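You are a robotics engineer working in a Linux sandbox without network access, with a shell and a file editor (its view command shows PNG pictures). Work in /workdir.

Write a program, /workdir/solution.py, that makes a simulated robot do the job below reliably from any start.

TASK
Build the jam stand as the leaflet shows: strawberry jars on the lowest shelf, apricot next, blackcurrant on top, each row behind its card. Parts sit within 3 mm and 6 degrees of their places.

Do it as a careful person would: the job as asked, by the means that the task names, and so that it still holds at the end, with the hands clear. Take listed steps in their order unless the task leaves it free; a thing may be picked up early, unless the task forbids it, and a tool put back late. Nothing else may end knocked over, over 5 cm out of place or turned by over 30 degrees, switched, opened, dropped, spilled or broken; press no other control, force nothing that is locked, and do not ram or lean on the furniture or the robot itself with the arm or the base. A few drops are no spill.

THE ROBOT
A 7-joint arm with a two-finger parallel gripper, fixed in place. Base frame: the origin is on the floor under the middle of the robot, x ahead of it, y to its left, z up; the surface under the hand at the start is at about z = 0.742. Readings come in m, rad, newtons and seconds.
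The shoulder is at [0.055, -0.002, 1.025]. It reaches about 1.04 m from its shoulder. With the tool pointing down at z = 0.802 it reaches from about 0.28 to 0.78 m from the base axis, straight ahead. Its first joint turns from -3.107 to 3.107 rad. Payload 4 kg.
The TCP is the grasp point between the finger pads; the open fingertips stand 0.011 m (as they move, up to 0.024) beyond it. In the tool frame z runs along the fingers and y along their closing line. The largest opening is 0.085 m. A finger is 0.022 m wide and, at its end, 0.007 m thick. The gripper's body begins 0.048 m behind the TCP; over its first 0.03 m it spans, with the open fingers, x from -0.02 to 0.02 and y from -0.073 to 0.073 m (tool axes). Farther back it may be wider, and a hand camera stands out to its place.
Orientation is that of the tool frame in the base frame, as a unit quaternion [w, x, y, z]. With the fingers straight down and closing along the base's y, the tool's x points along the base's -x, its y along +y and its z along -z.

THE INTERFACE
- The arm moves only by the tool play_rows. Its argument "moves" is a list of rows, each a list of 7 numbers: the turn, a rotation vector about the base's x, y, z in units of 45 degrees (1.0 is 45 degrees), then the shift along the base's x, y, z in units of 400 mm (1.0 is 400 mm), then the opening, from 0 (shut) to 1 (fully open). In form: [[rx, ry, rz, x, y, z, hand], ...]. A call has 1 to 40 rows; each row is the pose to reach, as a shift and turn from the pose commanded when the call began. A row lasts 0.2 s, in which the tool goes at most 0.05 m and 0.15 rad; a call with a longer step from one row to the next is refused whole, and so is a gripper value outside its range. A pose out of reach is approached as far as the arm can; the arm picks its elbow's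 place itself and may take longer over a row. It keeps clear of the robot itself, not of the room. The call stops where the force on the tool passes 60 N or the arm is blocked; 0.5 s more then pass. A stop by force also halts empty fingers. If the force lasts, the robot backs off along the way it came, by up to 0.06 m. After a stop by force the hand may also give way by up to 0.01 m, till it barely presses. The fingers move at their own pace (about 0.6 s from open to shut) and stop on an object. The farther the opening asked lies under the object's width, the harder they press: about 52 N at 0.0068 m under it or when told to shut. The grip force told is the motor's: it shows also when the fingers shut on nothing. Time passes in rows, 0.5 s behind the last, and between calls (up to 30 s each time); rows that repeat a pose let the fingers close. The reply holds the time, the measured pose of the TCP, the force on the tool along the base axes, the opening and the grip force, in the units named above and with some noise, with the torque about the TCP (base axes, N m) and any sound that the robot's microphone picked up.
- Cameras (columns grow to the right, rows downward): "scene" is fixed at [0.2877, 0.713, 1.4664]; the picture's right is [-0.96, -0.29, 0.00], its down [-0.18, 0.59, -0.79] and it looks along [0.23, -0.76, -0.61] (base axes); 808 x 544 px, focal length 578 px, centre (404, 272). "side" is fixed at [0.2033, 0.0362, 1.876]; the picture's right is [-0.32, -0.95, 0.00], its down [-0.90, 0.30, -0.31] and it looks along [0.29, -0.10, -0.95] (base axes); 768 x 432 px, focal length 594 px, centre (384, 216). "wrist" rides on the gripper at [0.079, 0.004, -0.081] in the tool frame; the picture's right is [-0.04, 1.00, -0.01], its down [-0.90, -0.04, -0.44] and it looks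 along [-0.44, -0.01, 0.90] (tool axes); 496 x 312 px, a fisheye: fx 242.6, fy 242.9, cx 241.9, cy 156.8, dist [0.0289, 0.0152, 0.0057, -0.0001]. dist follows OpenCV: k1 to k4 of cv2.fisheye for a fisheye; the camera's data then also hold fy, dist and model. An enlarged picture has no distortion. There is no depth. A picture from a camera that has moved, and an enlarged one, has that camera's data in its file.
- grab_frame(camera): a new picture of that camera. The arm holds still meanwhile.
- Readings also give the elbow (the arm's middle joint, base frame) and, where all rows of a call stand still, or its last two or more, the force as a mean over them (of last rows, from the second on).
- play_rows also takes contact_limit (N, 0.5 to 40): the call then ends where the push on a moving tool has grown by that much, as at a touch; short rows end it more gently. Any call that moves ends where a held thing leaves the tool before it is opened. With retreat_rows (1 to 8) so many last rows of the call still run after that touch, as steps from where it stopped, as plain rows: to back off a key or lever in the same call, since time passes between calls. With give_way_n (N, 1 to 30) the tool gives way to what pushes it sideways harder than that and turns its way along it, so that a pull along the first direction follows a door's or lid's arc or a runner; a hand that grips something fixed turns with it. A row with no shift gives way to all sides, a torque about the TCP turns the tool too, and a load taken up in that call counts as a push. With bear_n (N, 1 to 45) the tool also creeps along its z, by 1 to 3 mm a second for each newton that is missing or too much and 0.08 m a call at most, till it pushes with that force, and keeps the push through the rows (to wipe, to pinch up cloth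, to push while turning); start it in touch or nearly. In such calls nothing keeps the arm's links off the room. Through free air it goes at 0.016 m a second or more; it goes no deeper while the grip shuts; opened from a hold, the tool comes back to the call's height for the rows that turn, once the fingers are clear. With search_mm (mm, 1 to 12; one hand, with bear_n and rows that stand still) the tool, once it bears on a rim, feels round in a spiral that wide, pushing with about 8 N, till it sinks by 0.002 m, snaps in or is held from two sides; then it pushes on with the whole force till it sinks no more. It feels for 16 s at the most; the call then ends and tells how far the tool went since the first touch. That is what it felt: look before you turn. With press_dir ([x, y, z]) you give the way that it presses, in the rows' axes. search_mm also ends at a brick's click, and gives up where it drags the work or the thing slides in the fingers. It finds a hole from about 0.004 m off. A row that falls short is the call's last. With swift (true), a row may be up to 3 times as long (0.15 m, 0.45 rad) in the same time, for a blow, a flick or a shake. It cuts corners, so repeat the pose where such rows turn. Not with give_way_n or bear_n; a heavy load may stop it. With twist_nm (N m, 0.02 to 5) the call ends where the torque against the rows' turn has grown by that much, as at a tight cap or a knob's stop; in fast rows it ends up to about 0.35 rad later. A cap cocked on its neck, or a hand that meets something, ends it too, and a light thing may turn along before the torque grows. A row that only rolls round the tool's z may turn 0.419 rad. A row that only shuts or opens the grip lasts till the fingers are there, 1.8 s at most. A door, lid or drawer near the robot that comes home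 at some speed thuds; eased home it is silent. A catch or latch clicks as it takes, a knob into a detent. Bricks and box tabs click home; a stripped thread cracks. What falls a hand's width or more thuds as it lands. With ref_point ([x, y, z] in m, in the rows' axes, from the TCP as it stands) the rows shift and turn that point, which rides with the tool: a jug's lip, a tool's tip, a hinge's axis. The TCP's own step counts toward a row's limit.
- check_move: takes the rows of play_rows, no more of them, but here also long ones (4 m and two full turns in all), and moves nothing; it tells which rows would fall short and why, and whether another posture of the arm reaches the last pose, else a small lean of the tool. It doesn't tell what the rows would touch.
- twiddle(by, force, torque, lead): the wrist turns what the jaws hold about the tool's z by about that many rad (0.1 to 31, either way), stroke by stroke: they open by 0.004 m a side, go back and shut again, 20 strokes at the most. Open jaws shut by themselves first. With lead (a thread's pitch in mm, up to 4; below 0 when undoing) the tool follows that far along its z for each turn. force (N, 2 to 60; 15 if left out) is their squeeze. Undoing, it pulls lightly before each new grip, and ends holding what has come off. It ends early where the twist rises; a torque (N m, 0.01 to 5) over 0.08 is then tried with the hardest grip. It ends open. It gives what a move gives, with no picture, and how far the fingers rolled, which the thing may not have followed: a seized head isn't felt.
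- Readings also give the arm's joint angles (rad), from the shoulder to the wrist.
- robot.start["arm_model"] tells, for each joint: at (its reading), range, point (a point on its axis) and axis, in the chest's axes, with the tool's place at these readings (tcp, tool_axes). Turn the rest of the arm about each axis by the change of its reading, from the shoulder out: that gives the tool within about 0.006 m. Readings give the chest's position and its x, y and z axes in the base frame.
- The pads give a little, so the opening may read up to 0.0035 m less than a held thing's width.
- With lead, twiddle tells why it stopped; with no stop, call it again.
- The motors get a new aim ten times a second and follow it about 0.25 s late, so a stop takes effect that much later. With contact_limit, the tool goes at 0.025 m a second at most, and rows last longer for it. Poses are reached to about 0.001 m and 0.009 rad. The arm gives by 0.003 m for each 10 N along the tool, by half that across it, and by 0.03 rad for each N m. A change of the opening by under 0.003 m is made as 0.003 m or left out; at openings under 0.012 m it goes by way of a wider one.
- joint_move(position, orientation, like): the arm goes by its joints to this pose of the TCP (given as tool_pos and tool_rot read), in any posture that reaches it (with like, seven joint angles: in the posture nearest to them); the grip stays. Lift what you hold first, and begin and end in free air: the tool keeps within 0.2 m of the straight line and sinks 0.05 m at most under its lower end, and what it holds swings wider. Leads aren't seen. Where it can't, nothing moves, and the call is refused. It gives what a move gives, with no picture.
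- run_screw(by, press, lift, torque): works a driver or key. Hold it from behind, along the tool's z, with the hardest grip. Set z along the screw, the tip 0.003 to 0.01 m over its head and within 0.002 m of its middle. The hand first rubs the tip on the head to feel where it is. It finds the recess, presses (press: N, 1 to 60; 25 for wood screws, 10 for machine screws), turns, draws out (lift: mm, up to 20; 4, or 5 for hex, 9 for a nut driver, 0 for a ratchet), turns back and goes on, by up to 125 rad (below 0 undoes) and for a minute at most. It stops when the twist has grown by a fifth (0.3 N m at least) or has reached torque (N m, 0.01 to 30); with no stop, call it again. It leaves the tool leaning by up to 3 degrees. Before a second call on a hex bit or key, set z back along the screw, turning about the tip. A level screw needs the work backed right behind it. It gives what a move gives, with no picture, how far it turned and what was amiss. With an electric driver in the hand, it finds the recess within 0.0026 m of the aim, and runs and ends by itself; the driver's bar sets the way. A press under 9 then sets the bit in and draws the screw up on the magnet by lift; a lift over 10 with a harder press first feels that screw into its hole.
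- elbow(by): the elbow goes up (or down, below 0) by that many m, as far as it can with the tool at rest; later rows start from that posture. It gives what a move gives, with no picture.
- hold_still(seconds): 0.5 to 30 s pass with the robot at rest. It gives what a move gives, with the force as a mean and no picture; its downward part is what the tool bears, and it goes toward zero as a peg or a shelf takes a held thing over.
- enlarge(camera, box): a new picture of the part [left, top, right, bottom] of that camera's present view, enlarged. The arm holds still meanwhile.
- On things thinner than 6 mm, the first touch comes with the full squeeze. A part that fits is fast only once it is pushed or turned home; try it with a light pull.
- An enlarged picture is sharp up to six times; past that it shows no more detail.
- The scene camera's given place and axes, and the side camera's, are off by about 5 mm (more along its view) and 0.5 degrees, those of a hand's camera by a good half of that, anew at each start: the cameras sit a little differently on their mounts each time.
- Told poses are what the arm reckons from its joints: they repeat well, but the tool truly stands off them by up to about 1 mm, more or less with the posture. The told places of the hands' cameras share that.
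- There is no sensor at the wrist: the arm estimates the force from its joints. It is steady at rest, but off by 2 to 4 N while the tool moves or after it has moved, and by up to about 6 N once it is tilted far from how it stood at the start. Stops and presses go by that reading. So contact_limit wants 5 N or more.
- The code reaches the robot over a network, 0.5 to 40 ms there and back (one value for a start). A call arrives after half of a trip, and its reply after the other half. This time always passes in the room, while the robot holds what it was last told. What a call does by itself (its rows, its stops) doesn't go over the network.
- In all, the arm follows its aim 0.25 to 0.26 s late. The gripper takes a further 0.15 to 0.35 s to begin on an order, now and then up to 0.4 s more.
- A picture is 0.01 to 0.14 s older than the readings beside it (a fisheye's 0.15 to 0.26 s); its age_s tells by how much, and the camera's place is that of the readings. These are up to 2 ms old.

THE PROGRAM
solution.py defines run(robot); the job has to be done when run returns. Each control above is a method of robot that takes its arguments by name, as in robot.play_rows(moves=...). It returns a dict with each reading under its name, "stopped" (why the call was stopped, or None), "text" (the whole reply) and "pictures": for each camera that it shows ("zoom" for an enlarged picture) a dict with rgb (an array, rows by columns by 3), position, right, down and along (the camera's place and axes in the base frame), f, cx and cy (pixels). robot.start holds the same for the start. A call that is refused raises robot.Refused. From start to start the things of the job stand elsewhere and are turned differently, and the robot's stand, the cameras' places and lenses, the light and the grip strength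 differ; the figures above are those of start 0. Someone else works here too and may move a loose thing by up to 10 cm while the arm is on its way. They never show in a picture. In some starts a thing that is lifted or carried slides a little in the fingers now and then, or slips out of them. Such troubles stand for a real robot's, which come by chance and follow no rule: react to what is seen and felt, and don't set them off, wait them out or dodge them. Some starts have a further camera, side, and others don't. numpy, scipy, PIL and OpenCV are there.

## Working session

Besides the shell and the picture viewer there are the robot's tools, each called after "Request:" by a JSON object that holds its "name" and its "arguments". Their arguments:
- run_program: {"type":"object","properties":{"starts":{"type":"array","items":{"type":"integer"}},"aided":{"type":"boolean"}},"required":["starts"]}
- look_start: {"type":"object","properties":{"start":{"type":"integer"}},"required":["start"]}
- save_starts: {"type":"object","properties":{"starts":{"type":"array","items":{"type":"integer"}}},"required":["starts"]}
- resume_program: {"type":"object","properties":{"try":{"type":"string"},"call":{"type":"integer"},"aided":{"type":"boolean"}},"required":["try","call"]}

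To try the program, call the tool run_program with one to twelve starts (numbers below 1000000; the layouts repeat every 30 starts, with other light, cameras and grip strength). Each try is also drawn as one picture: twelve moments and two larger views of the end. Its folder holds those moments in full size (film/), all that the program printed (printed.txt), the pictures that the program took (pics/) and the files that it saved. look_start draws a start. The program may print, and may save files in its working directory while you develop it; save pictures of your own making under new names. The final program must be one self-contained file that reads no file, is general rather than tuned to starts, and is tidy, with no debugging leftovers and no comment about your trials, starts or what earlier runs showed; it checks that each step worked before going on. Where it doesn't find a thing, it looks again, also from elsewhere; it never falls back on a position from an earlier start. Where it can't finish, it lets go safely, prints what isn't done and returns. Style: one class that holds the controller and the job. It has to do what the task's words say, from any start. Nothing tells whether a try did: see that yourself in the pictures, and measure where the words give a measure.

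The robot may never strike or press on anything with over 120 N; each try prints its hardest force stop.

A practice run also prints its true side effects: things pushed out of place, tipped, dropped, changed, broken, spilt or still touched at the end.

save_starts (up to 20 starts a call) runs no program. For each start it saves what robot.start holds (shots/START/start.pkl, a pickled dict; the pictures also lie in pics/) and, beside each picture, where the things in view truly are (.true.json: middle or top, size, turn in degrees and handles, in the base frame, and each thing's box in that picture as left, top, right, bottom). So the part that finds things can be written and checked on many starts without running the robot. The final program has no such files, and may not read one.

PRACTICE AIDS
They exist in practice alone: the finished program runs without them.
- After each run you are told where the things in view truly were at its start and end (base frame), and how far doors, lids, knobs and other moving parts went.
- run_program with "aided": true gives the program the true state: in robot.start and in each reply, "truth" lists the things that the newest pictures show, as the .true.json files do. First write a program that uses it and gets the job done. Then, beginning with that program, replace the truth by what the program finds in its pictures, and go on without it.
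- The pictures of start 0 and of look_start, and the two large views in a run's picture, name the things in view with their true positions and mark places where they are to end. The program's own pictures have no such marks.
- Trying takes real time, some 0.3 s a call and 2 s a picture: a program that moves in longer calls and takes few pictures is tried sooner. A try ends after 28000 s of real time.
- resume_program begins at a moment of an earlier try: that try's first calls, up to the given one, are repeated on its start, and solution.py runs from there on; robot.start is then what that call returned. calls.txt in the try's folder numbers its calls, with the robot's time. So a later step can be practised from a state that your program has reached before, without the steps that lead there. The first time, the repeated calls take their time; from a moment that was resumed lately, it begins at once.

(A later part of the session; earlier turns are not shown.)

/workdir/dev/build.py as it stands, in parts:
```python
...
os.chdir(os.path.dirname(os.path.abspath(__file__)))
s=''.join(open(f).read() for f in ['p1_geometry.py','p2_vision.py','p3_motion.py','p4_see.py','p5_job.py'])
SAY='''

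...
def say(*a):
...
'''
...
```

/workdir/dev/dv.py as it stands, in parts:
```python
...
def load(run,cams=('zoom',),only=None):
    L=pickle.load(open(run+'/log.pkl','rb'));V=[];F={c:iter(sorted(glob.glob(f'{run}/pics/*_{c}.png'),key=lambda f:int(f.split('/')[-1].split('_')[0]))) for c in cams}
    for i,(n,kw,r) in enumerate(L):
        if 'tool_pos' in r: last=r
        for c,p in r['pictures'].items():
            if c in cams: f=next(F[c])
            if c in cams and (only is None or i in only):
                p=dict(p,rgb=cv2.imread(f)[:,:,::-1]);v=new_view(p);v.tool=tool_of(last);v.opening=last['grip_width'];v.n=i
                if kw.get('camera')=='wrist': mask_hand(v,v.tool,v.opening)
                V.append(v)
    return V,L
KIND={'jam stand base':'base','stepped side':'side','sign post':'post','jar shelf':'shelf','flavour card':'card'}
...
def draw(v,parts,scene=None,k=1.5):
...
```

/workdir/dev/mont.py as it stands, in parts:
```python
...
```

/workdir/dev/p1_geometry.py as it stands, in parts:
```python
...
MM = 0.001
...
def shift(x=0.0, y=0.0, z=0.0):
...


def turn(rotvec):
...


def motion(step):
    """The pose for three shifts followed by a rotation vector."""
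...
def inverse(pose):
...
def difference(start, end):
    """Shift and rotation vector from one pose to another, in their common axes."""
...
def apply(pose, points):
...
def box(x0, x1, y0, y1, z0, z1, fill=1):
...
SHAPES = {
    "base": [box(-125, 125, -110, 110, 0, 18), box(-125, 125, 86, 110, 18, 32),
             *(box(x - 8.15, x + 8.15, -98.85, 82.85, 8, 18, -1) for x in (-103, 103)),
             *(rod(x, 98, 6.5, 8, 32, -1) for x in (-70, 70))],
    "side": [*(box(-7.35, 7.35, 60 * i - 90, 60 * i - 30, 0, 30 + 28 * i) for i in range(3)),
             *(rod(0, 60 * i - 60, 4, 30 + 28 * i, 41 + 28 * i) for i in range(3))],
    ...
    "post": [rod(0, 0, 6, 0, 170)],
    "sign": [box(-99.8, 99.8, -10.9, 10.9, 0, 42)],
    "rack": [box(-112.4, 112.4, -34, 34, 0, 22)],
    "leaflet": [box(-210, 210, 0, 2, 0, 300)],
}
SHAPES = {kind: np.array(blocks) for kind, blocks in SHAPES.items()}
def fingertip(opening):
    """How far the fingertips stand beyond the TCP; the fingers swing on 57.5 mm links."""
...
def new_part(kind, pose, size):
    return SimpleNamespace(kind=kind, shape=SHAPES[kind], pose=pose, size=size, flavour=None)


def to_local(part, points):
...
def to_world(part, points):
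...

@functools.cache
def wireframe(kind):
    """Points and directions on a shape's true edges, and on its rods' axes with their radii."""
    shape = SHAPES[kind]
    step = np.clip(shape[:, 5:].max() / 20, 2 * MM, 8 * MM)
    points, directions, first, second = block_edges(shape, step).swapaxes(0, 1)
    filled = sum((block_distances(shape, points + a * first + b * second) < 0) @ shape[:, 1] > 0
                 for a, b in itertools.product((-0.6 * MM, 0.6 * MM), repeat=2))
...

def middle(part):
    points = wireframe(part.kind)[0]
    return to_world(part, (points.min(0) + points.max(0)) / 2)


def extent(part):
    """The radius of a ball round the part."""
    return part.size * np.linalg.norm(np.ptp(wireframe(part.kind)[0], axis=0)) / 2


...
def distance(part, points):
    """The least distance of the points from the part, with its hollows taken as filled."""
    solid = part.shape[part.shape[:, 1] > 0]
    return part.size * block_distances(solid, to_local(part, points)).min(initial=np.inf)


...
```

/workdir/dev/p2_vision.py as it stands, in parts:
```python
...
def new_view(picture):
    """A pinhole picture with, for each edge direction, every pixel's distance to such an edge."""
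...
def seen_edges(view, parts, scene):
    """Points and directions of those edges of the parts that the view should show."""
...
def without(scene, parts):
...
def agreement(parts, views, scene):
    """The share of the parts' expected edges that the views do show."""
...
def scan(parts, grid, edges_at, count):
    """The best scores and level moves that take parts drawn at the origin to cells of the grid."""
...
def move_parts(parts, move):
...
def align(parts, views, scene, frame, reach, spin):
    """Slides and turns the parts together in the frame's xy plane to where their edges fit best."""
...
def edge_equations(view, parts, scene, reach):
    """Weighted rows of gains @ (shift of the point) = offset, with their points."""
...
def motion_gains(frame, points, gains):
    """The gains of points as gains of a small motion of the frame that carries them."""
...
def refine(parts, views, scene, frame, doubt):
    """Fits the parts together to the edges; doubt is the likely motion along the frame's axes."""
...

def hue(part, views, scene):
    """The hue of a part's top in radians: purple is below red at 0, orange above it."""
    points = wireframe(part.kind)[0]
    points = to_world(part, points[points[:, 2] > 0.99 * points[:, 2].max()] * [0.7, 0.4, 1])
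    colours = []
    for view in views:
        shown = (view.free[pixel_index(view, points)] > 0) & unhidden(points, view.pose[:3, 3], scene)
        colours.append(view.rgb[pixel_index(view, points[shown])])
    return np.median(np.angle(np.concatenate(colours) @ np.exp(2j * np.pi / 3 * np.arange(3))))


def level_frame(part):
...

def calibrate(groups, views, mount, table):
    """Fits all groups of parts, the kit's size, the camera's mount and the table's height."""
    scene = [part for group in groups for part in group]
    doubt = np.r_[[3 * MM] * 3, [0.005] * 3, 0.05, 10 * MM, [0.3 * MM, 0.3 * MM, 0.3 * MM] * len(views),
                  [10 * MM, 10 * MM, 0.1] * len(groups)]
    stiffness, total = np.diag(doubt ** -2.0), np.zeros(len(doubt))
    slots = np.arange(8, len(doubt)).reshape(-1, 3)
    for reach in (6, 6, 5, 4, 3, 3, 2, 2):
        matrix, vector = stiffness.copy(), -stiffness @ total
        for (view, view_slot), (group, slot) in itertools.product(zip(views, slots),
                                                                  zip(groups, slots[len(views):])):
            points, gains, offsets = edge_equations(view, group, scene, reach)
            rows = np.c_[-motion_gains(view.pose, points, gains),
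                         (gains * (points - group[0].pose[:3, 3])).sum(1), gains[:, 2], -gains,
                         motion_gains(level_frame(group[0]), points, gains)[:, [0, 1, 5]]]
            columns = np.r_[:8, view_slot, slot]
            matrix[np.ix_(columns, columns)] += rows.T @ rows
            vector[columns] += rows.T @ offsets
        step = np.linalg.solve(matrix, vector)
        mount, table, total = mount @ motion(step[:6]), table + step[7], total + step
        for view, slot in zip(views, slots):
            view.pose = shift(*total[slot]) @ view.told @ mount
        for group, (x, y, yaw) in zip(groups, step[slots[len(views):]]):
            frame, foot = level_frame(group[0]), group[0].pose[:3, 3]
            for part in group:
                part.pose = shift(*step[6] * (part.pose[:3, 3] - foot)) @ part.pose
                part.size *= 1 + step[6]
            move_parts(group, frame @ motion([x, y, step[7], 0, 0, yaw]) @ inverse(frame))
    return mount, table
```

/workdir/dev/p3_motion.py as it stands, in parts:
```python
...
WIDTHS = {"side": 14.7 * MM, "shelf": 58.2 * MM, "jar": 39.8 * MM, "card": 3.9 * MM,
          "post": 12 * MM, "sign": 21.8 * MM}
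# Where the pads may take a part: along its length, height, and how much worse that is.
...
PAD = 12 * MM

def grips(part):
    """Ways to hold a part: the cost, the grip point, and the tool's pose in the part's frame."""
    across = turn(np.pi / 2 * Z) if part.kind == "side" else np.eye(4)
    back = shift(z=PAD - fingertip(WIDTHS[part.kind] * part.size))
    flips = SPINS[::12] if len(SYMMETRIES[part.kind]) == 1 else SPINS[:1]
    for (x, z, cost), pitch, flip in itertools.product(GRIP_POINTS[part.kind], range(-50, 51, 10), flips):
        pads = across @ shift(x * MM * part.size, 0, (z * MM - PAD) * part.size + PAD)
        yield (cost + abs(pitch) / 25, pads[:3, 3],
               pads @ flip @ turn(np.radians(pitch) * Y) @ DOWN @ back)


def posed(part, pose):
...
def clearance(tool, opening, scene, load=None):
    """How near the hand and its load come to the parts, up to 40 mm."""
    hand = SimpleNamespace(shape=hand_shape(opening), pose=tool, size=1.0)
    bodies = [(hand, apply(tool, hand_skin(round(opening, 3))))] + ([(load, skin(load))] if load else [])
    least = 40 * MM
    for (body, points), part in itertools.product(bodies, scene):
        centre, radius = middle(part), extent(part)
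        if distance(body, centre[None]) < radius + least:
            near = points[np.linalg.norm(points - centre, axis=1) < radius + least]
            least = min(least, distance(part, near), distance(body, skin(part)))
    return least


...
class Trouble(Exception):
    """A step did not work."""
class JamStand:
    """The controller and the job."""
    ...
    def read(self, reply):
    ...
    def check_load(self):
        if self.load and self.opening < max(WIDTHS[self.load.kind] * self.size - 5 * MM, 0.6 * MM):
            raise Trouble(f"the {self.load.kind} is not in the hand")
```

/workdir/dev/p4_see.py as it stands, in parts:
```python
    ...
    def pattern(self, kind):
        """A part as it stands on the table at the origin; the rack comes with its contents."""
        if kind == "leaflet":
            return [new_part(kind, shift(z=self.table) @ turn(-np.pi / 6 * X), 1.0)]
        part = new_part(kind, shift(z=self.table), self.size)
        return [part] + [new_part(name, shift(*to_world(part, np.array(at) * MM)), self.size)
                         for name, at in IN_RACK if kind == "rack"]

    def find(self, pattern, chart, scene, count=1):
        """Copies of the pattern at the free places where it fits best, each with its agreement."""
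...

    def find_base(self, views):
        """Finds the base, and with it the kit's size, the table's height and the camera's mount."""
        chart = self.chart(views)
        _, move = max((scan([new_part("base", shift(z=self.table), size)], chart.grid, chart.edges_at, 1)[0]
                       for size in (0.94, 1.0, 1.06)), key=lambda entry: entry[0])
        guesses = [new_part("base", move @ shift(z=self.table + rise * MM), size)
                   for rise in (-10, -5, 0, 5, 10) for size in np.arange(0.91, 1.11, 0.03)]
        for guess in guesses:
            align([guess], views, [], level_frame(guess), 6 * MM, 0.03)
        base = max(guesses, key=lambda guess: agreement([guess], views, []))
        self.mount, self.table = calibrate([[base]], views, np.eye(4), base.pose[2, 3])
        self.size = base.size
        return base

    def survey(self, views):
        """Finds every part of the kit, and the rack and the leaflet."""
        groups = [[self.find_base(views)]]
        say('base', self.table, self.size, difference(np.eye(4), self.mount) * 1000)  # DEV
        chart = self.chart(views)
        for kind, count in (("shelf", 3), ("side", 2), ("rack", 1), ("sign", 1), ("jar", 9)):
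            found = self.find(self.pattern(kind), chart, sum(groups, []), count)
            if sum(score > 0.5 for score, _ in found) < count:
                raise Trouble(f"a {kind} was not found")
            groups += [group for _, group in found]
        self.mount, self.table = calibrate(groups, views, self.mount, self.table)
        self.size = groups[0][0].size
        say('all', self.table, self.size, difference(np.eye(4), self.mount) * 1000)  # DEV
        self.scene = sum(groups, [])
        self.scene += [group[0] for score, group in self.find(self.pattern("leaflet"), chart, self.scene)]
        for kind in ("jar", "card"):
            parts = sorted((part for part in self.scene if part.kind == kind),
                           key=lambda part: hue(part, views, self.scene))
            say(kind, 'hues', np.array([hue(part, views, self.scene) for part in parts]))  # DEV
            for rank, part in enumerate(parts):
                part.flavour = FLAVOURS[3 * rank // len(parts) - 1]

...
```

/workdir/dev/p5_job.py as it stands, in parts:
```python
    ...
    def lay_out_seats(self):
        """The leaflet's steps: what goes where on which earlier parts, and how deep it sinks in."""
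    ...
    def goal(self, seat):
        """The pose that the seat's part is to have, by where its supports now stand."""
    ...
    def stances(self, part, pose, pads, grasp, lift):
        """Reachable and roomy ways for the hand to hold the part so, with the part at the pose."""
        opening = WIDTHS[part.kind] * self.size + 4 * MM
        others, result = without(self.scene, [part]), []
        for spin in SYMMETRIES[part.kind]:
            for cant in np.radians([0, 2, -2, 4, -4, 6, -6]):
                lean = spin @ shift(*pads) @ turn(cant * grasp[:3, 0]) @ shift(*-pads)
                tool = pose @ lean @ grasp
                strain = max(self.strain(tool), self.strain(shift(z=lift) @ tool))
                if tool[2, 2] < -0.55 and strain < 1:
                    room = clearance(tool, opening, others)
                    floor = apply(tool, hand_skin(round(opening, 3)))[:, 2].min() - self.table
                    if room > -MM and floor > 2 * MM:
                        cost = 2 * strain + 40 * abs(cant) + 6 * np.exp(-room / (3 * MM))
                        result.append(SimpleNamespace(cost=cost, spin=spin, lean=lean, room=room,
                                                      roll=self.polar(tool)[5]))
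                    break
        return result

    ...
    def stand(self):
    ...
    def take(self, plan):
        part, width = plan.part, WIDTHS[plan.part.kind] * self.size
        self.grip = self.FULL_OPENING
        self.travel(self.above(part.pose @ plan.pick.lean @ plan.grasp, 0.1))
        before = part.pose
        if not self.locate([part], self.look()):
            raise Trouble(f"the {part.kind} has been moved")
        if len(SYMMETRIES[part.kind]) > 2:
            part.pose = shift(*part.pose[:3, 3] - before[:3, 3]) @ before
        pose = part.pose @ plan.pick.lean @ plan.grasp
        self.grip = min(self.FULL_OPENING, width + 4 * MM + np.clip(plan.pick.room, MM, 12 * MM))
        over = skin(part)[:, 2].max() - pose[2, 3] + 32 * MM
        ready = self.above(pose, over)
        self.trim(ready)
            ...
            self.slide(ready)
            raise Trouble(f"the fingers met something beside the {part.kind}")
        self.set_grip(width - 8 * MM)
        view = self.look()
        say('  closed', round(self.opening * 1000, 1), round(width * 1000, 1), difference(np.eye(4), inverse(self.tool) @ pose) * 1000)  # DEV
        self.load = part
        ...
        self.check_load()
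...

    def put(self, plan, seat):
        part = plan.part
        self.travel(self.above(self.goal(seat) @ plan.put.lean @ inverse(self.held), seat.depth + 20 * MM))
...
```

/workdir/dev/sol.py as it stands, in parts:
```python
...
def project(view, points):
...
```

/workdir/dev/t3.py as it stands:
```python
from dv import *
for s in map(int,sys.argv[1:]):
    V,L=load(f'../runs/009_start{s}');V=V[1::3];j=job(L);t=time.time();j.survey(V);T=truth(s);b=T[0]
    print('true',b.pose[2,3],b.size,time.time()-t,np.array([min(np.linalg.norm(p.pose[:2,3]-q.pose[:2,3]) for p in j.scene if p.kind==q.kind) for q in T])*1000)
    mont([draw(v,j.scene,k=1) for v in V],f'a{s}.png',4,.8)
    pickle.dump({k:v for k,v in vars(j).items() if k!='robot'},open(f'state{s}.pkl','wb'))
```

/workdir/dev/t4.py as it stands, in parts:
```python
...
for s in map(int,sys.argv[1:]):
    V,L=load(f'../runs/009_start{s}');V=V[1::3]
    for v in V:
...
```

```bash
cd /workdir/dev; export OMP_NUM_THREADS=1 OPENBLAS_NUM_THREADS=1; python3 - <<'E'
s=open('p2_vision.py').read()
s=s[:s.index('def calibrate(')]+'''def calibrate(groups, views):
    """Fits groups of parts, their common size and height, and the views. Gives the mount's error."""
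    scene, count = sum(groups, []), len(views)
    shared, own = np.repeat([[4 * MM, 0.006], [0.4 * MM, 0.0006]], 3, axis=1) ** 2
    spread = np.kron(np.ones((count, count)), np.diag(shared)) + np.kron(np.eye(count), np.diag(own))
    stiffness = 1e3 * np.eye(6 * count + 3 * len(groups) + 2)
    stiffness[:6 * count, :6 * count] = np.linalg.inv(spread)
    for reach in (5, 5, 4, 4, 3, 3, 2, 2):
        errors = np.array([difference(np.eye(4), inverse(view.told) @ view.pose) for view in views])
        matrix, vector = stiffness.copy(), -stiffness[:, :6 * count] @ errors.ravel()
        for (i, view), (k, group) in itertools.product(enumerate(views), enumerate(groups)):
            points, gains, offsets = edge_equations(view, group, scene, reach)
            rows = np.c_[-motion_gains(view.pose, points, gains),
                         motion_gains(level_frame(group[0]), points, gains)[:, [0, 1, 5]],
                         gains[:, 2], (gains * (points - group[0].pose[:3, 3])).sum(1)]
            columns = np.r_[6 * i + np.arange(6), 6 * count + 3 * k + np.arange(3), -2, -1]
            matrix[np.ix_(columns, columns)] += rows.T @ rows
            vector[columns] += rows.T @ offsets
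        *steps, rise, growth = np.linalg.solve(matrix, vector)
        for view, step in zip(views, np.reshape(steps[:6 * count], (-1, 6))):
            view.pose = view.pose @ motion(step)
        for group, (x, y, yaw) in zip(groups, np.reshape(steps[6 * count:], (-1, 3))):
            frame, foot = level_frame(group[0]), group[0].pose[:3, 3]
            for part in group:
                part.pose = shift(*growth * (part.pose[:3, 3] - foot)) @ part.pose
                part.size *= 1 + growth
            move_parts(group, frame @ motion([x, y, rise, 0, 0, yaw]) @ inverse(frame))
    say('  scatter', errors.std(0) * 1000)  # DEV
    return motion(errors.mean(0))
'''
open('p2_vision.py','w').write(s)
s=open('p4_see.py').read()
a=s.index('    def find_base');b=s.index('    def survey')
s=s[:a]+'''    def adjust(self, groups, views):
        self.mount = calibrate(groups, views)
        self.table, self.size = groups[0][0].pose[2, 3], groups[0][0].size
        say('adjust', len(views), self.table, self.size, difference(np.eye(4), self.mount) * 1000)  # DEV

    def find_base(self, views):
        """Finds the base, and with it the kit's size, the table's height and the camera's mount."""
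        chart, guesses = self.chart(views), []
        for size in (0.91, 0.96, 1.01, 1.06, 1.11):
            base = new_part("base", shift(z=self.table), size)
            guesses += [(score, posed(base, move @ base.pose))
                        for score, move in scan([base], chart.grid, chart.edges_at, 1)]
        base, good = max(guesses, key=lambda guess: guess[0])[1], []
        for view in views:
            ray = middle(base) - view.pose[:3, 3]
            guesses = [posed(base, shift(*ray * farther) @ base.pose) for farther in np.arange(-4, 5) / 50]
            for guess in guesses:
                align([guess], [view], [], level_frame(guess), 16 * MM, 0.05)
            best = max(guesses, key=lambda guess: agreement([guess], [view], []))
            refine([best], [view], [], level_frame(best), [5 * MM] * 3 + [0.01] * 3)
            say('  base view', agreement([best], [view], []), len(seen_edges(view, [best], [])[0]), difference(base.pose, best.pose) * 1000)  # DEV
            if agreement([best], [view], []) > 0.6 and len(seen_edges(view, [best], [])[0]) > 150:
                view.pose = base.pose @ inverse(best.pose) @ view.pose
                good.append(view)
        if len(good) < 2:
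            raise Trouble("the base was not found")
        self.adjust([[base]], good)
        for view in without(views, good):
            view.pose = view.told @ self.mount
        return base

'''+s[b:]
s=s.replace('''        say('base', self.table, self.size, difference(np.eye(4), self.mount) * 1000)  # DEV\n''','')
s=s.replace('''        self.mount, self.table = calibrate(groups, views, self.mount, self.table)
        self.size = groups[0][0].size
        say('all', self.table, self.size, difference(np.eye(4), self.mount) * 1000)  # DEV
''','''        self.adjust(groups, views)
''')
open('p4_see.py','w').write(s)
E
python3 build.py hooks.py; python3 t3.py 3 19 > o1.txt 2>&1 & python3 t3.py 6 >o2.txt 2>&1; wait; cat o1.txt o2.txt
```

```text
  base view 0.7723 248 [-11.606   0.111   2.081   0.728  -6.944  18.02 ]
  base view 0.8877 405 [-9.305 -2.301  7.341 -1.478  3.21  19.899]
  base view 0.9282 465 [-7.139 -2.436  7.279 -4.112  3.652 20.101]
  base view 0.7871 268 [-2.409 -2.177  2.147 -2.682 -4.103 19.352]
  base view 0.8288 99 [ 1.474  8.644 13.294 11.11   7.293 17.431]
  base view 0.8358 324 [ 3.54   1.053  7.469 -2.408 -3.148 18.944]
  base view 0.8805 289 [ 2.288 -3.018  6.759 -1.881 -1.755 19.677]
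  base view 0.0 2 [-22.4   -15.606   1.474  -0.636  -0.194  -6.902]
  scatter [0.059 0.113 0.033 0.11  0.07  0.073]
adjust 6 0.7402 1.0704 [-0.663  2.161  5.591 -3.616 -2.502  6.534]
find shelf [0.891 0.884 0.863] [0.469 0.393 0.362 0.184]
find side [0.86  0.755] [0.459 0.297 0.281 0.267]
find rack [0.832] [0.45  0.327 0.321 0.242]
find sign [0.797] [0.399 0.378 0.373 0.261]
find jar [0.862 0.847 0.843 0.841 0.837 0.803 0.794 0.75  0.739] [0.35  0.316 0.286 0.278]
  scatter [0.136 0.13  0.276 0.298 0.123 0.307]
adjust 8 0.7405 1.0691 [-0.292  2.227  5.52  -3.624 -3.264  6.581]
find leaflet [0.454] [0.446 0.384 0.379 0.181]
jar hues [-1.561 -1.542 -1.538  0.01   0.014  0.021  0.48   0.503  0.513]
card hues [-1.407  0.204  0.635]
true 0.739 1.072 42.269973039627075 [0.286 0.037 0.888 0.23  1.042 0.965 1.149 1.169 0.909 0.906 1.253 1.394 0.606 1.278 1.089 0.964]
  base view 0.8396 142 [-23.909   2.222  16.883  -1.108  -2.74  -33.632]
  base view 0.9162 344 [ -9.606   1.927  12.343  -0.993  -5.664 -30.287]
  base view 0.9065 195 [ -0.406  -3.843   9.153   3.179   0.313 -24.948]
  base view 0.8224 100 [  5.784 -18.048  13.883 -14.996  -3.618 -43.163]
  base view 0.7747 32 [ 25.256 -20.701  35.612  -7.37   -1.899 -34.047]
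  base view 0.8797 422 [  2.795  -2.148  11.057   1.648   4.513 -30.704]
  base view 0.8955 358 [ -8.039   5.154   9.511  -4.969   7.656 -29.502]
  base view 0.0 0 [-34.016  14.368  34.579   0.      0.      0.   ]
  scatter [0.089 0.068 0.014 0.103 0.058 0.073]
adjust 4 0.7298 0.9582 [-3.157 -3.895 -1.231  6.507  4.144 -0.086]
find shelf [0.789 0.783 0.756] [0.459 0.43  0.427 0.414]
find side [0.72  0.698] [0.415 0.332 0.277 0.208]
find rack [0.754] [0.513 0.293 0.241 0.23 ]
find sign [0.677] [0.35  0.307 0.253 0.244]
find jar [0.787 0.78  0.766 0.76  0.76  0.719 0.715 0.71  0.641] [0.345 0.317 0.258 0.179]
  scatter [0.218 0.051 0.093 0.218 0.278 0.226]
adjust 8 0.7364 0.9564 [-3.734 -2.751 -7.059  6.962  3.79  -1.176]
find leaflet [0.47] [0.463 0.237 0.229 0.225]
jar hues [-1.591 -1.588 -1.578 -0.042 -0.022  0.01   0.47   0.505  0.516]
card hues [-1.605 -0.018  0.519]
true 0.739 0.956 39.71016597747803 [0.053 0.437 0.919 0.541 0.484 0.254 0.756 0.485 0.956 0.663 0.849 0.851 0.334 1.094 0.332 0.606]
  base view 0.8468 253 [-6.278  3.975  6.051  5.655 -0.595  8.683]
  base view 0.8681 279 [-3.974  7.216  4.483  1.989 -6.866 10.592]
  base view 0.8345 53 [-1.31   9.458 -0.055  1.824 -0.346 16.355]
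  base view 0.0 0 [ -5.496 -38.328  32.499   0.      0.      0.   ]
  base view 0.0 0 [ 20.608 -31.04   34.219   0.      0.      0.   ]
  base view 0.9309 457 [-2.272  1.951  1.792 -6.613  5.626  8.56 ]
  base view 0.8815 463 [-1.253  0.674  2.042 -7.861 -2.462  9.161]
  base view 0.0 0 [-31.616   6.272  34.267   0.      0.      0.   ]
  scatter [0.057 0.102 0.129 0.048 0.158 0.124]
adjust 4 0.7426 0.9583 [-2.051  2.591  3.106  8.842 -1.201 -3.088]
find shelf [0.885 0.885 0.856] [0.511 0.469 0.447 0.434]
find side [0.818 0.782] [0.419 0.39  0.244 0.218]
find rack [0.781] [0.3   0.298 0.287 0.271]
find sign [0.738] [0.32  0.289 0.284 0.266]
find jar [0.795 0.79  0.783 0.78  0.773 0.77  0.764 0.754 0.715] [0.29  0.279 0.274 0.249]
  scatter [0.127 0.076 0.244 0.228 0.252 0.379]
adjust 8 0.7425 0.9568 [-2.472  2.104  3.46   7.601 -0.458 -3.352]
find leaflet [0.483] [0.416 0.405 0.39  0.241]
jar hues [-1.452 -1.44  -1.432 -0.052 -0.052 -0.052  0.34   0.382  0.389]
card hues [-1.477 -0.099  0.313]
true 0.743 0.96 38.779614210128784 [1.189 0.768 2.191 1.104 1.927 1.039 1.692 1.294 1.09  0.865 0.463 1.317 0.029 0.567 1.166 0.756]
```

```bash
cd /workdir/dev; export OMP_NUM_THREADS=1 OPENBLAS_NUM_THREADS=1; cat > t5.py <<'E'
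from dv import *
for s in map(int,sys.argv[1:]):
    j=JamStand.__new__(JamStand);vars(j).update(pickle.load(open(f'state{s}.pkl','rb')));j.seats=[];j.lay_out_seats()
    for seat in j.seats[1:]:
        t=time.time()
        loose=[p for p in without(j.scene,j.stand()) if (p.kind,p.flavour)==(seat.kind,seat.flavour)]
        plan=min((j.plan(p,j.goal(seat)) for p in loose),key=lambda p:p.cost)
        if plan.cost>99: print(s,seat.kind,'NO PLAN');plan.part=loose[0]
        else:
          cant=lambda o:round(np.degrees(np.arccos(min(1,o.lean[2,2]))))
          print(s,seat.kind,'cost %.2f'%plan.cost,plan.pads*1000,'pitch',round(np.degrees(np.arccos(-plan.grasp[2,2]))),'cant',cant(plan.pick),cant(plan.put),'room %.1f %.1f'%(plan.pick.room*1000,plan.put.room*1000),'roll %.1f %.1f'%(plan.pick.roll,plan.put.roll),'t %.1f'%(time.time()-t))
        plan.part.pose=j.goal(seat);seat.part=plan.part
E
python3 t5.py 3 > o1.txt 2>&1 & python3 t5.py 6 >o2.txt 2>&1; wait; cat o1.txt o2.txt
```

```text
3 side cost 7.76 [ 0.    20.314 50.489] pitch 10 cant 0 0 room -0.3 26.2 roll -1.2 -0.1 t 2.4
3 side cost 8.86 [ 0.    20.314 50.489] pitch 10 cant 0 0 room -0.9 26.2 roll -1.2 0.4 t 1.2
3 shelf NO PLAN
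3 shelf cost 0.18 [ 0.     0.    15.207] pitch 0 cant 0 0 room 40.0 19.1 roll -1.8 -1.4 t 0.5
3 shelf cost 2.43 [-32.074   0.     15.207] pitch 10 cant 0 0 room 17.8 17.4 roll 0.9 1.7 t 0.4
3 jar cost 1.01 [ 0.     0.    32.314] pitch 10 cant 0 0 room 29.0 9.1 roll 0.1 0.2 t 5.1
3 jar cost 1.26 [ 0.     0.    32.314] pitch 10 cant 0 0 room 16.4 7.3 roll 0.1 0.0 t 4.8
3 jar cost 1.32 [ 0.     0.    32.314] pitch 10 cant 0 0 room 33.6 7.3 roll -1.0 0.4 t 2.5
3 jar cost 0.48 [ 0.     0.    32.314] pitch 0 cant 0 0 room 40.0 10.8 roll 0.1 0.2 t 5.5
3 jar cost 0.82 [ 0.     0.    32.314] pitch 0 cant 0 0 room 40.0 7.3 roll -0.0 0.0 t 5.9
3 jar cost 6.72 [ 0.     0.    38.729] pitch 40 cant 0 0 room 7.7 3.4 roll -0.6 0.6 t 4.9
3 jar cost 0.51 [ 0.     0.    32.314] pitch 0 cant 0 0 room 18.5 10.8 roll 0.2 0.2 t 6.8
3 jar cost 0.64 [ 0.     0.    32.314] pitch 0 cant 0 0 room 8.9 10.8 roll -1.4 -1.5 t 7.1
3 jar cost 2.26 [ 0.     0.    32.314] pitch 30 cant 0 0 room 14.9 6.8 roll -0.3 -1.3 t 5.7
3 card NO PLAN
3 card cost 6.88 [31.005  0.    30.175] pitch 10 cant 0 0 room 1.9 4.3 roll -0.9 -1.5 t 2.6
3 card cost 6.50 [-31.005   0.     30.175] pitch 0 cant 2 0 room 5.9 4.6 roll -0.9 -1.3 t 1.9
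3 post cost 0.67 [  0.      0.    140.297] pitch 0 cant 0 0 room 20.6 12.3 roll -0.5 0.3 t 1.6
3 post cost 0.81 [  0.      0.    140.297] pitch 10 cant 0 0 room 40.0 12.2 roll -0.2 0.0 t 1.1
3 sign cost 1.47 [ 0.     0.    31.245] pitch 10 cant 0 0 room 5.7 38.9 roll -1.6 -1.4 t 0.2
6 side cost 0.45 [ 0.    18.18  46.446] pitch 0 cant 0 0 room 31.7 25.0 roll 1.0 -1.2 t 0.3
6 side cost 6.77 [ 0.    18.18  46.446] pitch 30 cant 0 3 room 22.8 20.3 roll -1.6 1.9 t 0.9
6 shelf cost 1.17 [ 0.    0.   14.87] pitch 10 cant 0 0 room 17.1 21.2 roll -1.9 0.4 t 0.5
6 shelf cost 1.26 [ 0.    0.   14.87] pitch 10 cant 0 0 room 15.0 15.4 roll -2.1 0.4 t 0.3
6 shelf cost 0.82 [ 0.    0.   14.87] pitch 0 cant 0 0 room 40.0 17.1 roll -2.0 0.3 t 0.1
6 jar cost 1.30 [ 0.    0.   30.18] pitch 10 cant 0 0 room 28.9 7.9 roll 2.1 2.0 t 8.1
6 jar cost 1.26 [ 0.    0.   30.18] pitch 0 cant 0 0 room 14.2 5.0 roll 2.4 2.0 t 4.4
6 jar cost 3.91 [ 0.    0.   30.18] pitch 20 cant 0 0 room 27.8 3.2 roll 2.2 2.2 t 5.9
6 jar cost 0.91 [ 0.    0.   30.18] pitch 10 cant 0 0 room 14.8 7.9 roll 2.0 1.9 t 3.3
6 jar cost 1.14 [ 0.    0.   30.18] pitch 0 cant 0 0 room 29.7 5.0 roll 2.1 1.9 t 4.7
6 jar cost 3.81 [ 0.    0.   30.18] pitch 20 cant 0 0 room 16.1 3.4 roll 0.6 2.1 t 7.3
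6 jar cost 0.51 [ 0.    0.   30.18] pitch 0 cant 0 0 room 40.0 9.6 roll 2.1 2.1 t 1.3
6 jar cost 0.36 [ 0.    0.   30.18] pitch 0 cant 0 0 room 40.0 9.6 roll 1.2 1.1 t 0.8
6 jar cost 1.34 [ 0.    0.   30.18] pitch 10 cant 0 0 room 40.0 7.9 roll -0.0 -0.0 t 2.1
6 card cost 13.26 [-29.662   0.     28.266] pitch 10 cant 4 0 room 3.4 1.8 roll -1.3 0.4 t 2.6
6 card cost 9.46 [-29.662   0.     28.266] pitch 0 cant 0 0 room 2.0 4.3 roll -1.3 -2.7 t 3.4
6 card cost 5.68 [29.662  0.    28.266] pitch 0 cant 0 0 room 5.6 4.3 roll -1.3 0.3 t 2.8
6 post cost 1.22 [  0.      0.    126.819] pitch 10 cant 0 0 room 17.9 8.6 roll 2.4 2.1 t 5.7
6 post cost 1.48 [  0.      0.    144.042] pitch 20 cant 0 0 room 40.0 10.8 roll 2.2 2.3 t 2.7
6 sign cost 0.61 [ 0.     0.    29.223] pitch 10 cant 0 0 room 27.0 34.6 roll 0.6 0.2 t 0.1
```

View /workdir/dev/a3.png

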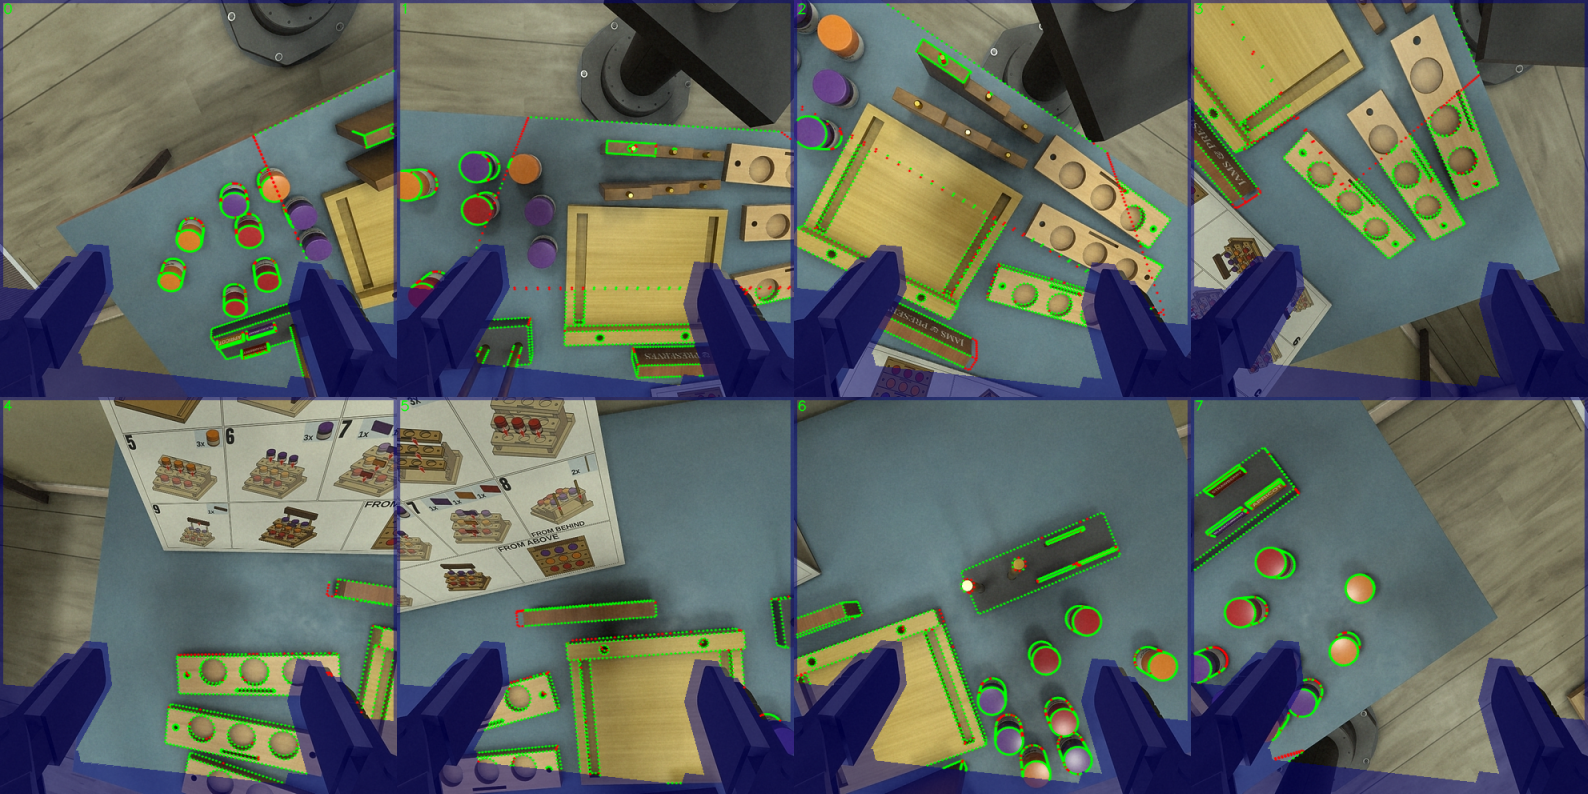

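```bash
cd /workdir/dev; export OMP_NUM_THREADS=1 OPENBLAS_NUM_THREADS=1; cat > t6.py <<'E'
from dv import *
S0={k:v.copy() for k,v in SHAPES.items()}
def dims(p,V,scene):
    f=np.ones(3)
    for reach in(10,8,8,6,6,4,3,3,2,2):
        A=[];b=[]
        for v in V:
            P,g,o=edge_equations(v,[p],scene,reach);A.append(np.c_[motion_gains(p.pose,P,g)[:,[0,1,5]],(g@p.pose[:3,:3])*apply(inverse(p.pose),P)]);b.append(o)
        A=np.vstack(A);x=np.linalg.solve(A.T@A+np.eye(6),A.T@np.concatenate(b));p.pose=p.pose@motion([x[0],x[1],0,0,0,x[2]]);f*=1+x[3:]
        SHAPES[p.kind][:,2:]=S0[p.kind][:,2:]*np.r_[f,f];p.shape=SHAPES[p.kind];wireframe.cache_clear()
    a=agreement([p],V,scene);SHAPES[p.kind][:]=S0[p.kind];wireframe.cache_clear();return f,a
for s in map(int,sys.argv[1:]):
    V,L=load(f'../runs/009_start{s}');V=V[1::3];st=pickle.load(open(f'state{s}.pkl','rb'));sc=st['scene'][:-1]
    for v in V: v.pose=v.told@st['mount']
    print(s,st['size'])
    for k in('sign','rack','base','side','shelf'):
        p=[p for p in sc if p.kind==k][0];f,a=dims(p,V,sc);print('  ',k,f,f*S0[k][0,5:]*2000*p.size,round(a,2))
E
python3 t6.py 3 6 19
```

```text
3 1.0691431782867702
   sign [0.975 0.99  0.994] [207.995  23.083  44.632] 0.83
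   rack [0.997 1.008 0.974] [239.72   73.264  22.918] 0.88
   base [1.001 1.    1.004] [267.664 235.272  19.321] 0.87
   side [1.003 0.999 1.004] [15.767 64.092 32.198] 0.86
   shelf [1.001 0.998 0.982] [252.505  62.08   14.705] 0.89
6 0.9568262760532434
   sign [0.98  0.982 1.005] [187.071  20.485  40.392] 0.78
   rack [0.998 1.006 1.009] [214.614  65.445  21.243] 0.81
   base [1.    1.001 0.998] [239.17  210.778  17.185] 0.89
   side [0.976 1.001 1.   ] [13.733 57.47  28.709] 0.83
   shelf [1.002 0.998 1.003] [226.162  55.577  13.439] 0.88
19 0.9563736094190031
   sign [0.994 0.99  1.01 ] [189.747  20.647  40.563] 0.74
   rack [1.006 1.01  1.012] [216.257  65.68   21.296] 0.85
   base [1.001 1.001 1.005] [239.26  210.53   17.294] 0.89
   side [1.001 1.001 1.002] [14.072 57.456 28.761] 0.8
   shelf [1.    0.996 1.012] [225.65   55.438  13.548] 0.88
```

```bash
cd /workdir/dev; export OMP_NUM_THREADS=1 OPENBLAS_NUM_THREADS=1; cat > ed.py <<'E'
def sub(f,*pairs):
    s=open(f).read()
    for a,b in zip(pairs[::2],pairs[1::2]):
        assert s.count(a)==1,(f,s.count(a),a)
        s=s.replace(a,b)
    open(f,'w').write(s)
def between(f,a,b,new):
    s=open(f).read();i=s.index(a);j=s.index(b,i+1) if b else len(s)
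    open(f,'w').write(s[:i]+new+s[j:])
E
python3 - <<'E'
from ed import *
sub('p1_geometry.py','size=size, flavour=None)','size=size * np.ones(3), flavour=None)',
 'return part.size * np.linalg.norm(np.ptp(wireframe(part.kind)[0], axis=0)) / 2','return np.linalg.norm(part.size * np.ptp(bounds(part.kind), axis=0)) / 2',
 '''def middle(part):
    points = wireframe(part.kind)[0]
    return to_world(part, (points.min(0) + points.max(0)) / 2)''','''@functools.cache
def bounds(kind):
    return np.percentile(wireframe(kind)[0], (0, 100), axis=0)


def middle(part):
    return to_world(part, bounds(part.kind).mean(0))''',
 'return part.size * block_distances','return part.size[1] * block_distances',
 '''    "leaflet": [box(-210, 210, 0, 2, 0, 300)],''','''    "leaflet": [box(-210, 210, 0, 2, 0, 300)],
    "easel": [box(-210, 210, 0, 150, 0, 3)],''',
 'box(-99.8, 99.8, -10.9, 10.9, 0, 42)','box(-98, 98, -10.8, 10.8, 0, 42)')
sub('p2_vision.py','part.size *= 1 + growth','part.size = part.size * (1 + growth)',
'def hue(','''def fit_length(part, views, scene):
    """Stretches the part along its x to the length that the views show."""
    guesses = [new_part(part.kind, part.pose, part.size * [stretch, 1, 1])
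               for stretch in np.linspace(0.91, 1.09, 13)]
    for guess in guesses:
        align([guess], views, without(scene, [part]), level_frame(guess), 10 * MM, 0)
    best = max(guesses, key=lambda guess: agreement([guess], views, without(scene, [part])))
    part.pose, part.size = best.pose, best.size
    for reach in (4, 3, 3, 2, 2):
        points, gains, offsets = map(np.concatenate, zip(*(edge_equations(view, [part], scene, reach)
                                                           for view in views)))
        rows = motion_gains(part.pose, points, gains)[:, [0, 1, 5, 0]]
        rows[:, 3] *= apply(inverse(part.pose), points)[:, 0]
        x, y, yaw, stretch = np.linalg.solve(rows.T @ rows + 1e3 * np.eye(4), rows.T @ offsets)
        part.pose, part.size = part.pose @ motion([x, y, 0, 0, 0, yaw]), part.size * [1 + stretch, 1, 1]


def hue(''')
sub('p3_motion.py','fingertip(WIDTHS[part.kind] * part.size))','fingertip(width(part)))',
 'shift(x * MM * part.size, 0, (z * MM - PAD) * part.size + PAD)','shift(*part.size * [x * MM, 0, z * MM - PAD] + PAD * Z)',
 'pose=tool, size=1.0)','pose=tool, size=np.ones(3))','"sign": 21.8','"sign": 21.6',
 'def grips(','''def width(part):
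    return WIDTHS[part.kind] * part.size[1]


def grips(''','WIDTHS[self.load.kind] * self.size','width(self.load)')
s=open('p5_job.py').read().replace('part, width = plan.part, WIDTHS[plan.part.kind] * self.size','part = plan.part').replace('WIDTHS[part.kind] * self.size','width(part)').replace('width + 4','width(part) + 4').replace('width - 8','width(part) - 8').replace('round(width * 1000','round(width(part) * 1000');open('p5_job.py','w').write(s)
sub('p4_see.py','groups[0][0].size\n','groups[0][0].size[0]\n',
 '''            return [new_part(kind, shift(z=self.table) @ turn(-np.pi / 6 * X), 1.0)]''','''            return [new_part(kind, shift(z=self.table) @ turn(-np.pi / 6 * X), 1.0),
                    new_part("easel", shift(z=self.table), 1.0)]''',
 '''        self.scene += [group[0] for score, group in self.find(self.pattern("leaflet"), chart, self.scene)]
''','''        fit_length(self.parts("sign")[0], views, self.scene)
        say('sign', self.parts("sign")[0].size / self.size, agreement(self.parts("sign"), views, self.scene))  # DEV
        overview = self.register(new_view(self.robot.start["pictures"]["scene"]))
        for score, group in self.find(self.pattern("leaflet"), self.chart([*views, overview]), self.scene):
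            self.scene += group
''','''            parts = sorted((part for part in self.scene if part.kind == kind),
                           key=lambda part: hue(part, views, self.scene))''','''            parts = sorted(self.parts(kind), key=lambda part: hue(part, views, self.scene))''',
'    def survey(','''    def parts(self, kind):
        return [part for part in self.scene if part.kind == kind]

    def register(self, view):
        """Corrects a fixed camera's place by the known parts."""
        copies = [posed(part, part.pose) for part in self.scene]
        align(copies, [view], [], level_frame(copies[0]), 36 * MM, 0.03)
        for _ in range(2):
            refine(copies, [view], [], view.pose, [8 * MM] * 3 + [0.01] * 3)
        view.pose = self.scene_camera = self.scene[0].pose @ inverse(copies[0].pose) @ view.pose
        say('scene camera', agreement(self.scene, [view], []), difference(view.told, view.pose) * 1000)  # DEV
        return view

    def survey(''')
sub('t3.py',"for v in V],f'a{s}.png',4,.8)","for v in V],f'a{s}.png',4,.8)\n    v=new_view(L[0][2]['pictures']['scene']);v.pose=j.scene_camera;cv2.imwrite(f'b{s}.png',draw(v,j.scene,k=1))")
sub('dv.py',"    return V,L","    for c,p in L[0][2]['pictures'].items():\n        f=glob.glob(f'{run}/pics/000_{c}.png')\n        if f: p['rgb']=cv2.imread(f[0])[:,:,::-1]\n    return V,L")
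E
python3 build.py hooks.py; python3 t3.py 3 19 > o1.txt 2>&1 & python3 t3.py 6 >o2.txt 2>&1; wait; cat o1.txt o2.txt | grep -v "base view\|scatter\|find [jsr]\|hues"; python3 mont.py a.png 2 1 b3.png b6.png b19.png
```

```text
adjust 6 0.7402 1.0704 [-0.663  2.161  5.591 -3.616 -2.502  6.534]
adjust 8 0.7405 1.0692 [-0.315  2.221  5.53  -3.645 -3.227  6.589]
sign [0.97 1.   1.  ] 0.8951
scene camera 0.7177 [-6.195  0.408  1.231 -5.088 -1.695 -5.837]
find leaflet [0.435] [0.41  0.365 0.164 0.159]
true 0.739 [1.072 1.072 1.072] 42.183104038238525 [0.29  0.027 0.897 0.239 1.046 0.97  1.149 1.175 0.916 0.906 1.252 1.393 0.606 1.28  1.097 0.962]
adjust 4 0.7298 0.9582 [-3.157 -3.895 -1.231  6.507  4.144 -0.086]
adjust 8 0.7363 0.9564 [-3.741 -2.752 -7.029  6.968  3.805 -1.183]
sign [0.968 1.    1.   ] 0.861
scene camera 0.7769 [-1.235 -0.461 -5.961 -5.609  4.166  1.517]
find leaflet [0.436] [0.436 0.194 0.178 0.152]
true 0.739 [0.956 0.956 0.956] 38.525848627090454 [0.051 0.434 0.922 0.543 0.487 0.252 0.763 0.49  0.962 0.668 0.843 0.857 0.335 1.093 0.336 0.6  ]
numpy/_core/fromnumeric.py:3860: RuntimeWarning: Mean of empty slice.
  return _methods._mean(a, axis=axis, dtype=dtype,
numpy/_core/_methods.py:144: RuntimeWarning: invalid value encountered in scalar divide
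  ret = ret.dtype.type(ret / rcount)
adjust 4 0.7426 0.9583 [-2.051  2.591  3.106  8.842 -1.201 -3.088]
adjust 8 0.7425 0.9568 [-2.485  2.104  3.46   7.595 -0.435 -3.366]
sign [0.97 1.   1.  ] 0.8515
scene camera 0.7644 [ 7.15   1.049 -0.532 -0.727 -3.174 -5.12 ]
find leaflet [0.372] [0.264 0.262 0.26  0.251]
true 0.743 [0.96 0.96 0.96] 38.22242856025696 [1.187 0.771 2.193 1.107 1.928 1.043 1.692 1.293 1.091 0.866 0.468 1.319 0.028 0.571 1.165 0.76 ]
```

View /workdir/dev/a.png

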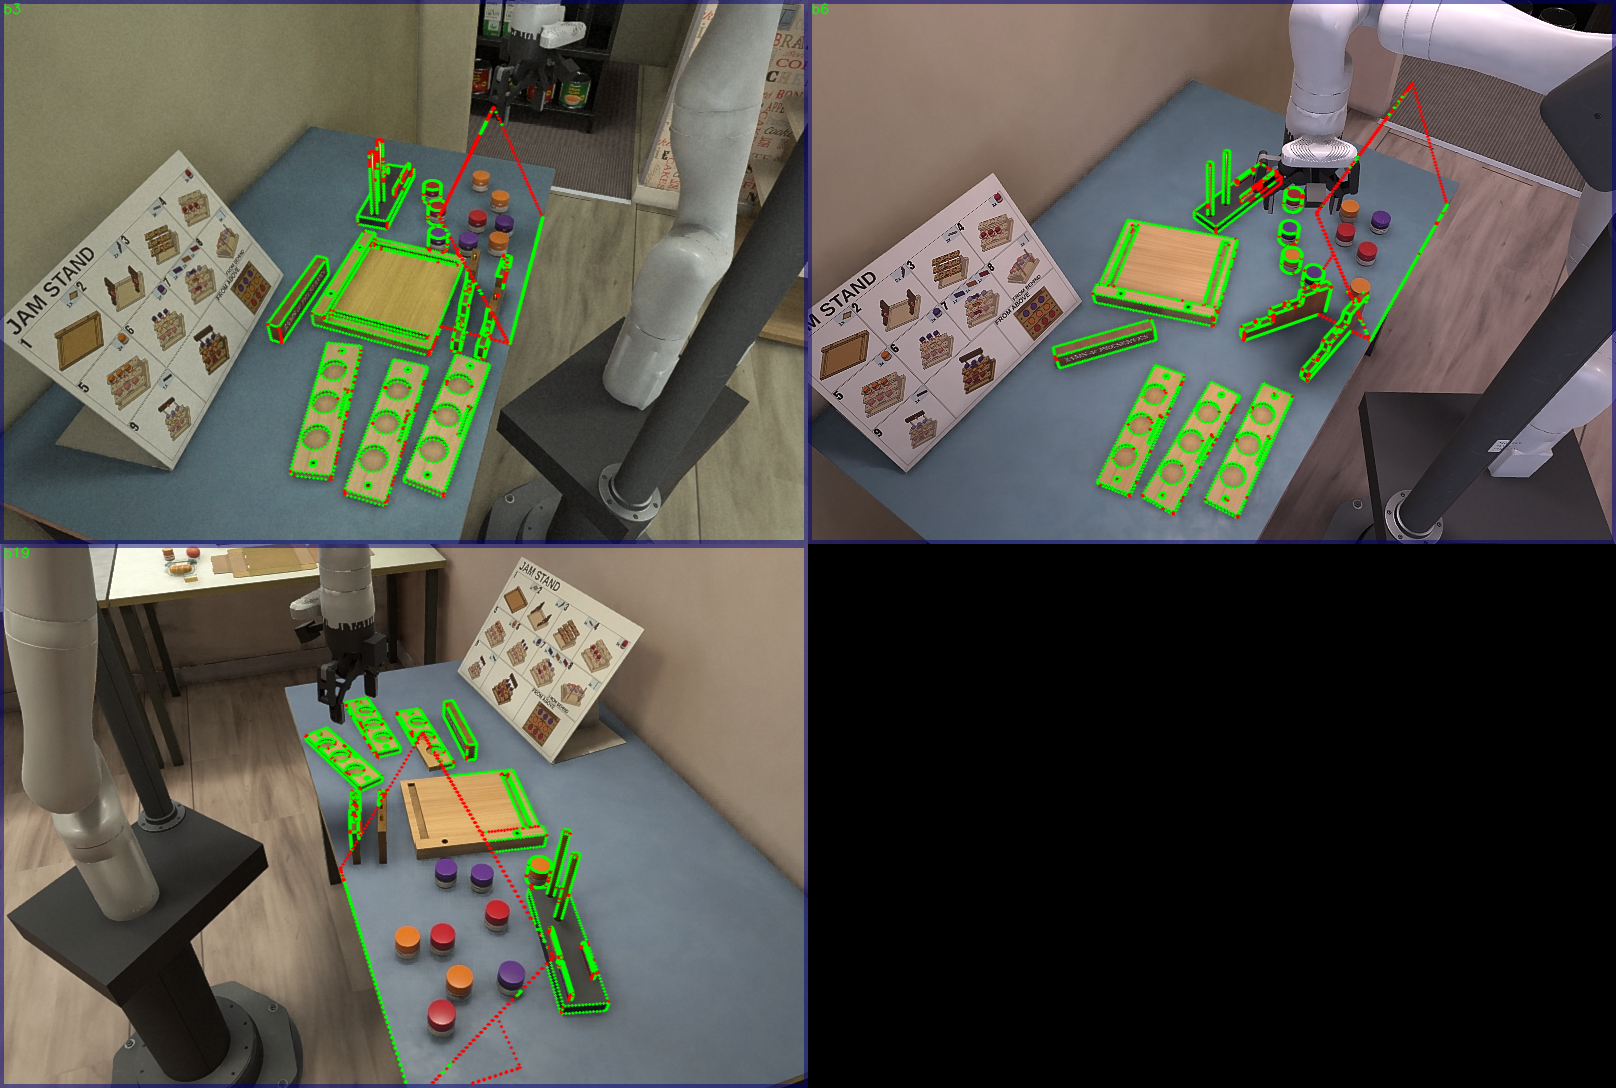

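```bash
cd /workdir/dev; export OMP_NUM_THREADS=1 OPENBLAS_NUM_THREADS=1; cat > t7.py <<'E'
from dv import *
from scipy.optimize import least_squares
D={3:[(172,470),(284,276),(179,150),(-6,317)],6:[(907-808,473),(1082-808,301),(994-808,173),(760-808,334)],19:[(457,672-544),(553,763-544),(644,630-544),(521,557-544)]}
for s,uv in D.items():
    V,L=load(f'../runs/009_start{s}');V=V[1::3];st=pickle.load(open(f'state{s}.pkl','rb'));sc=st['scene'][:-2];z=st['table']
    for v in V: v.pose=v.told@st['mount']
    v=new_view(L[0][2]['pictures']['scene']);v.pose=st['scene_camera']
    def mk(x): return new_part('leaflet',shift(x[0],x[1],z+x[6])@turn(x[2]*Z)@turn(-x[3]*X),np.array([x[4],1,x[5]]))
    C=np.array([[-.21,0,0],[.21,0,0],[.21,0,.3],[-.21,0,.3]]);w=np.array([1,1,1,.02 if s==6 else 1])[:,None]
    x=least_squares(lambda x:np.r_[((project(v,to_world(mk(x),C))-uv)*w).ravel(),x[6]*1e3],[.5,.6,-.8,.5,1,1,0]).x;print(s,x)
    for reach in(12,10,8,8,6,6,4,3,3,2,2):
        A=[];b=[];p=mk(x)
        for u in V+[v]:
            P,g,o=edge_equations(u,[p],sc,reach);l=to_local(p,P)
            A.append(np.stack([((to_world(mk(x+1e-5*e),l)-P)*g).sum(1)/1e-5 for e in np.eye(7)],1));b.append(o)
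        A=np.vstack(A);x=x+np.linalg.solve(A.T@A+np.eye(7)*100,A.T@np.concatenate(b))
    print('  ',x,np.degrees(x[3]),agreement([mk(x)],V+[v],sc),st['size'])
E
python3 t7.py
```

```text
3 [ 0.538  0.514 -0.906  0.487  1.033  1.1   -0.   ]
   [ 0.538  0.513 -0.887  0.493  1.024  1.077  0.006] 28.24306017786955 0.8369520600206045 1.0691525565167663
6 [ 0.176  0.861 -0.593  0.511  0.996  0.996  0.   ]
   [ 0.173  0.861 -0.598  0.52   0.991  0.993  0.006] 29.815101514102786 0.9636968988815114 0.9568080164204246
19 [ 0.355  0.853 -0.607  0.519  1.05   1.05   0.   ]
   [ 0.354  0.846 -0.618  0.526  1.049  1.049  0.007] 30.14123124224036 0.9381698902594316 0.956389992828685
```

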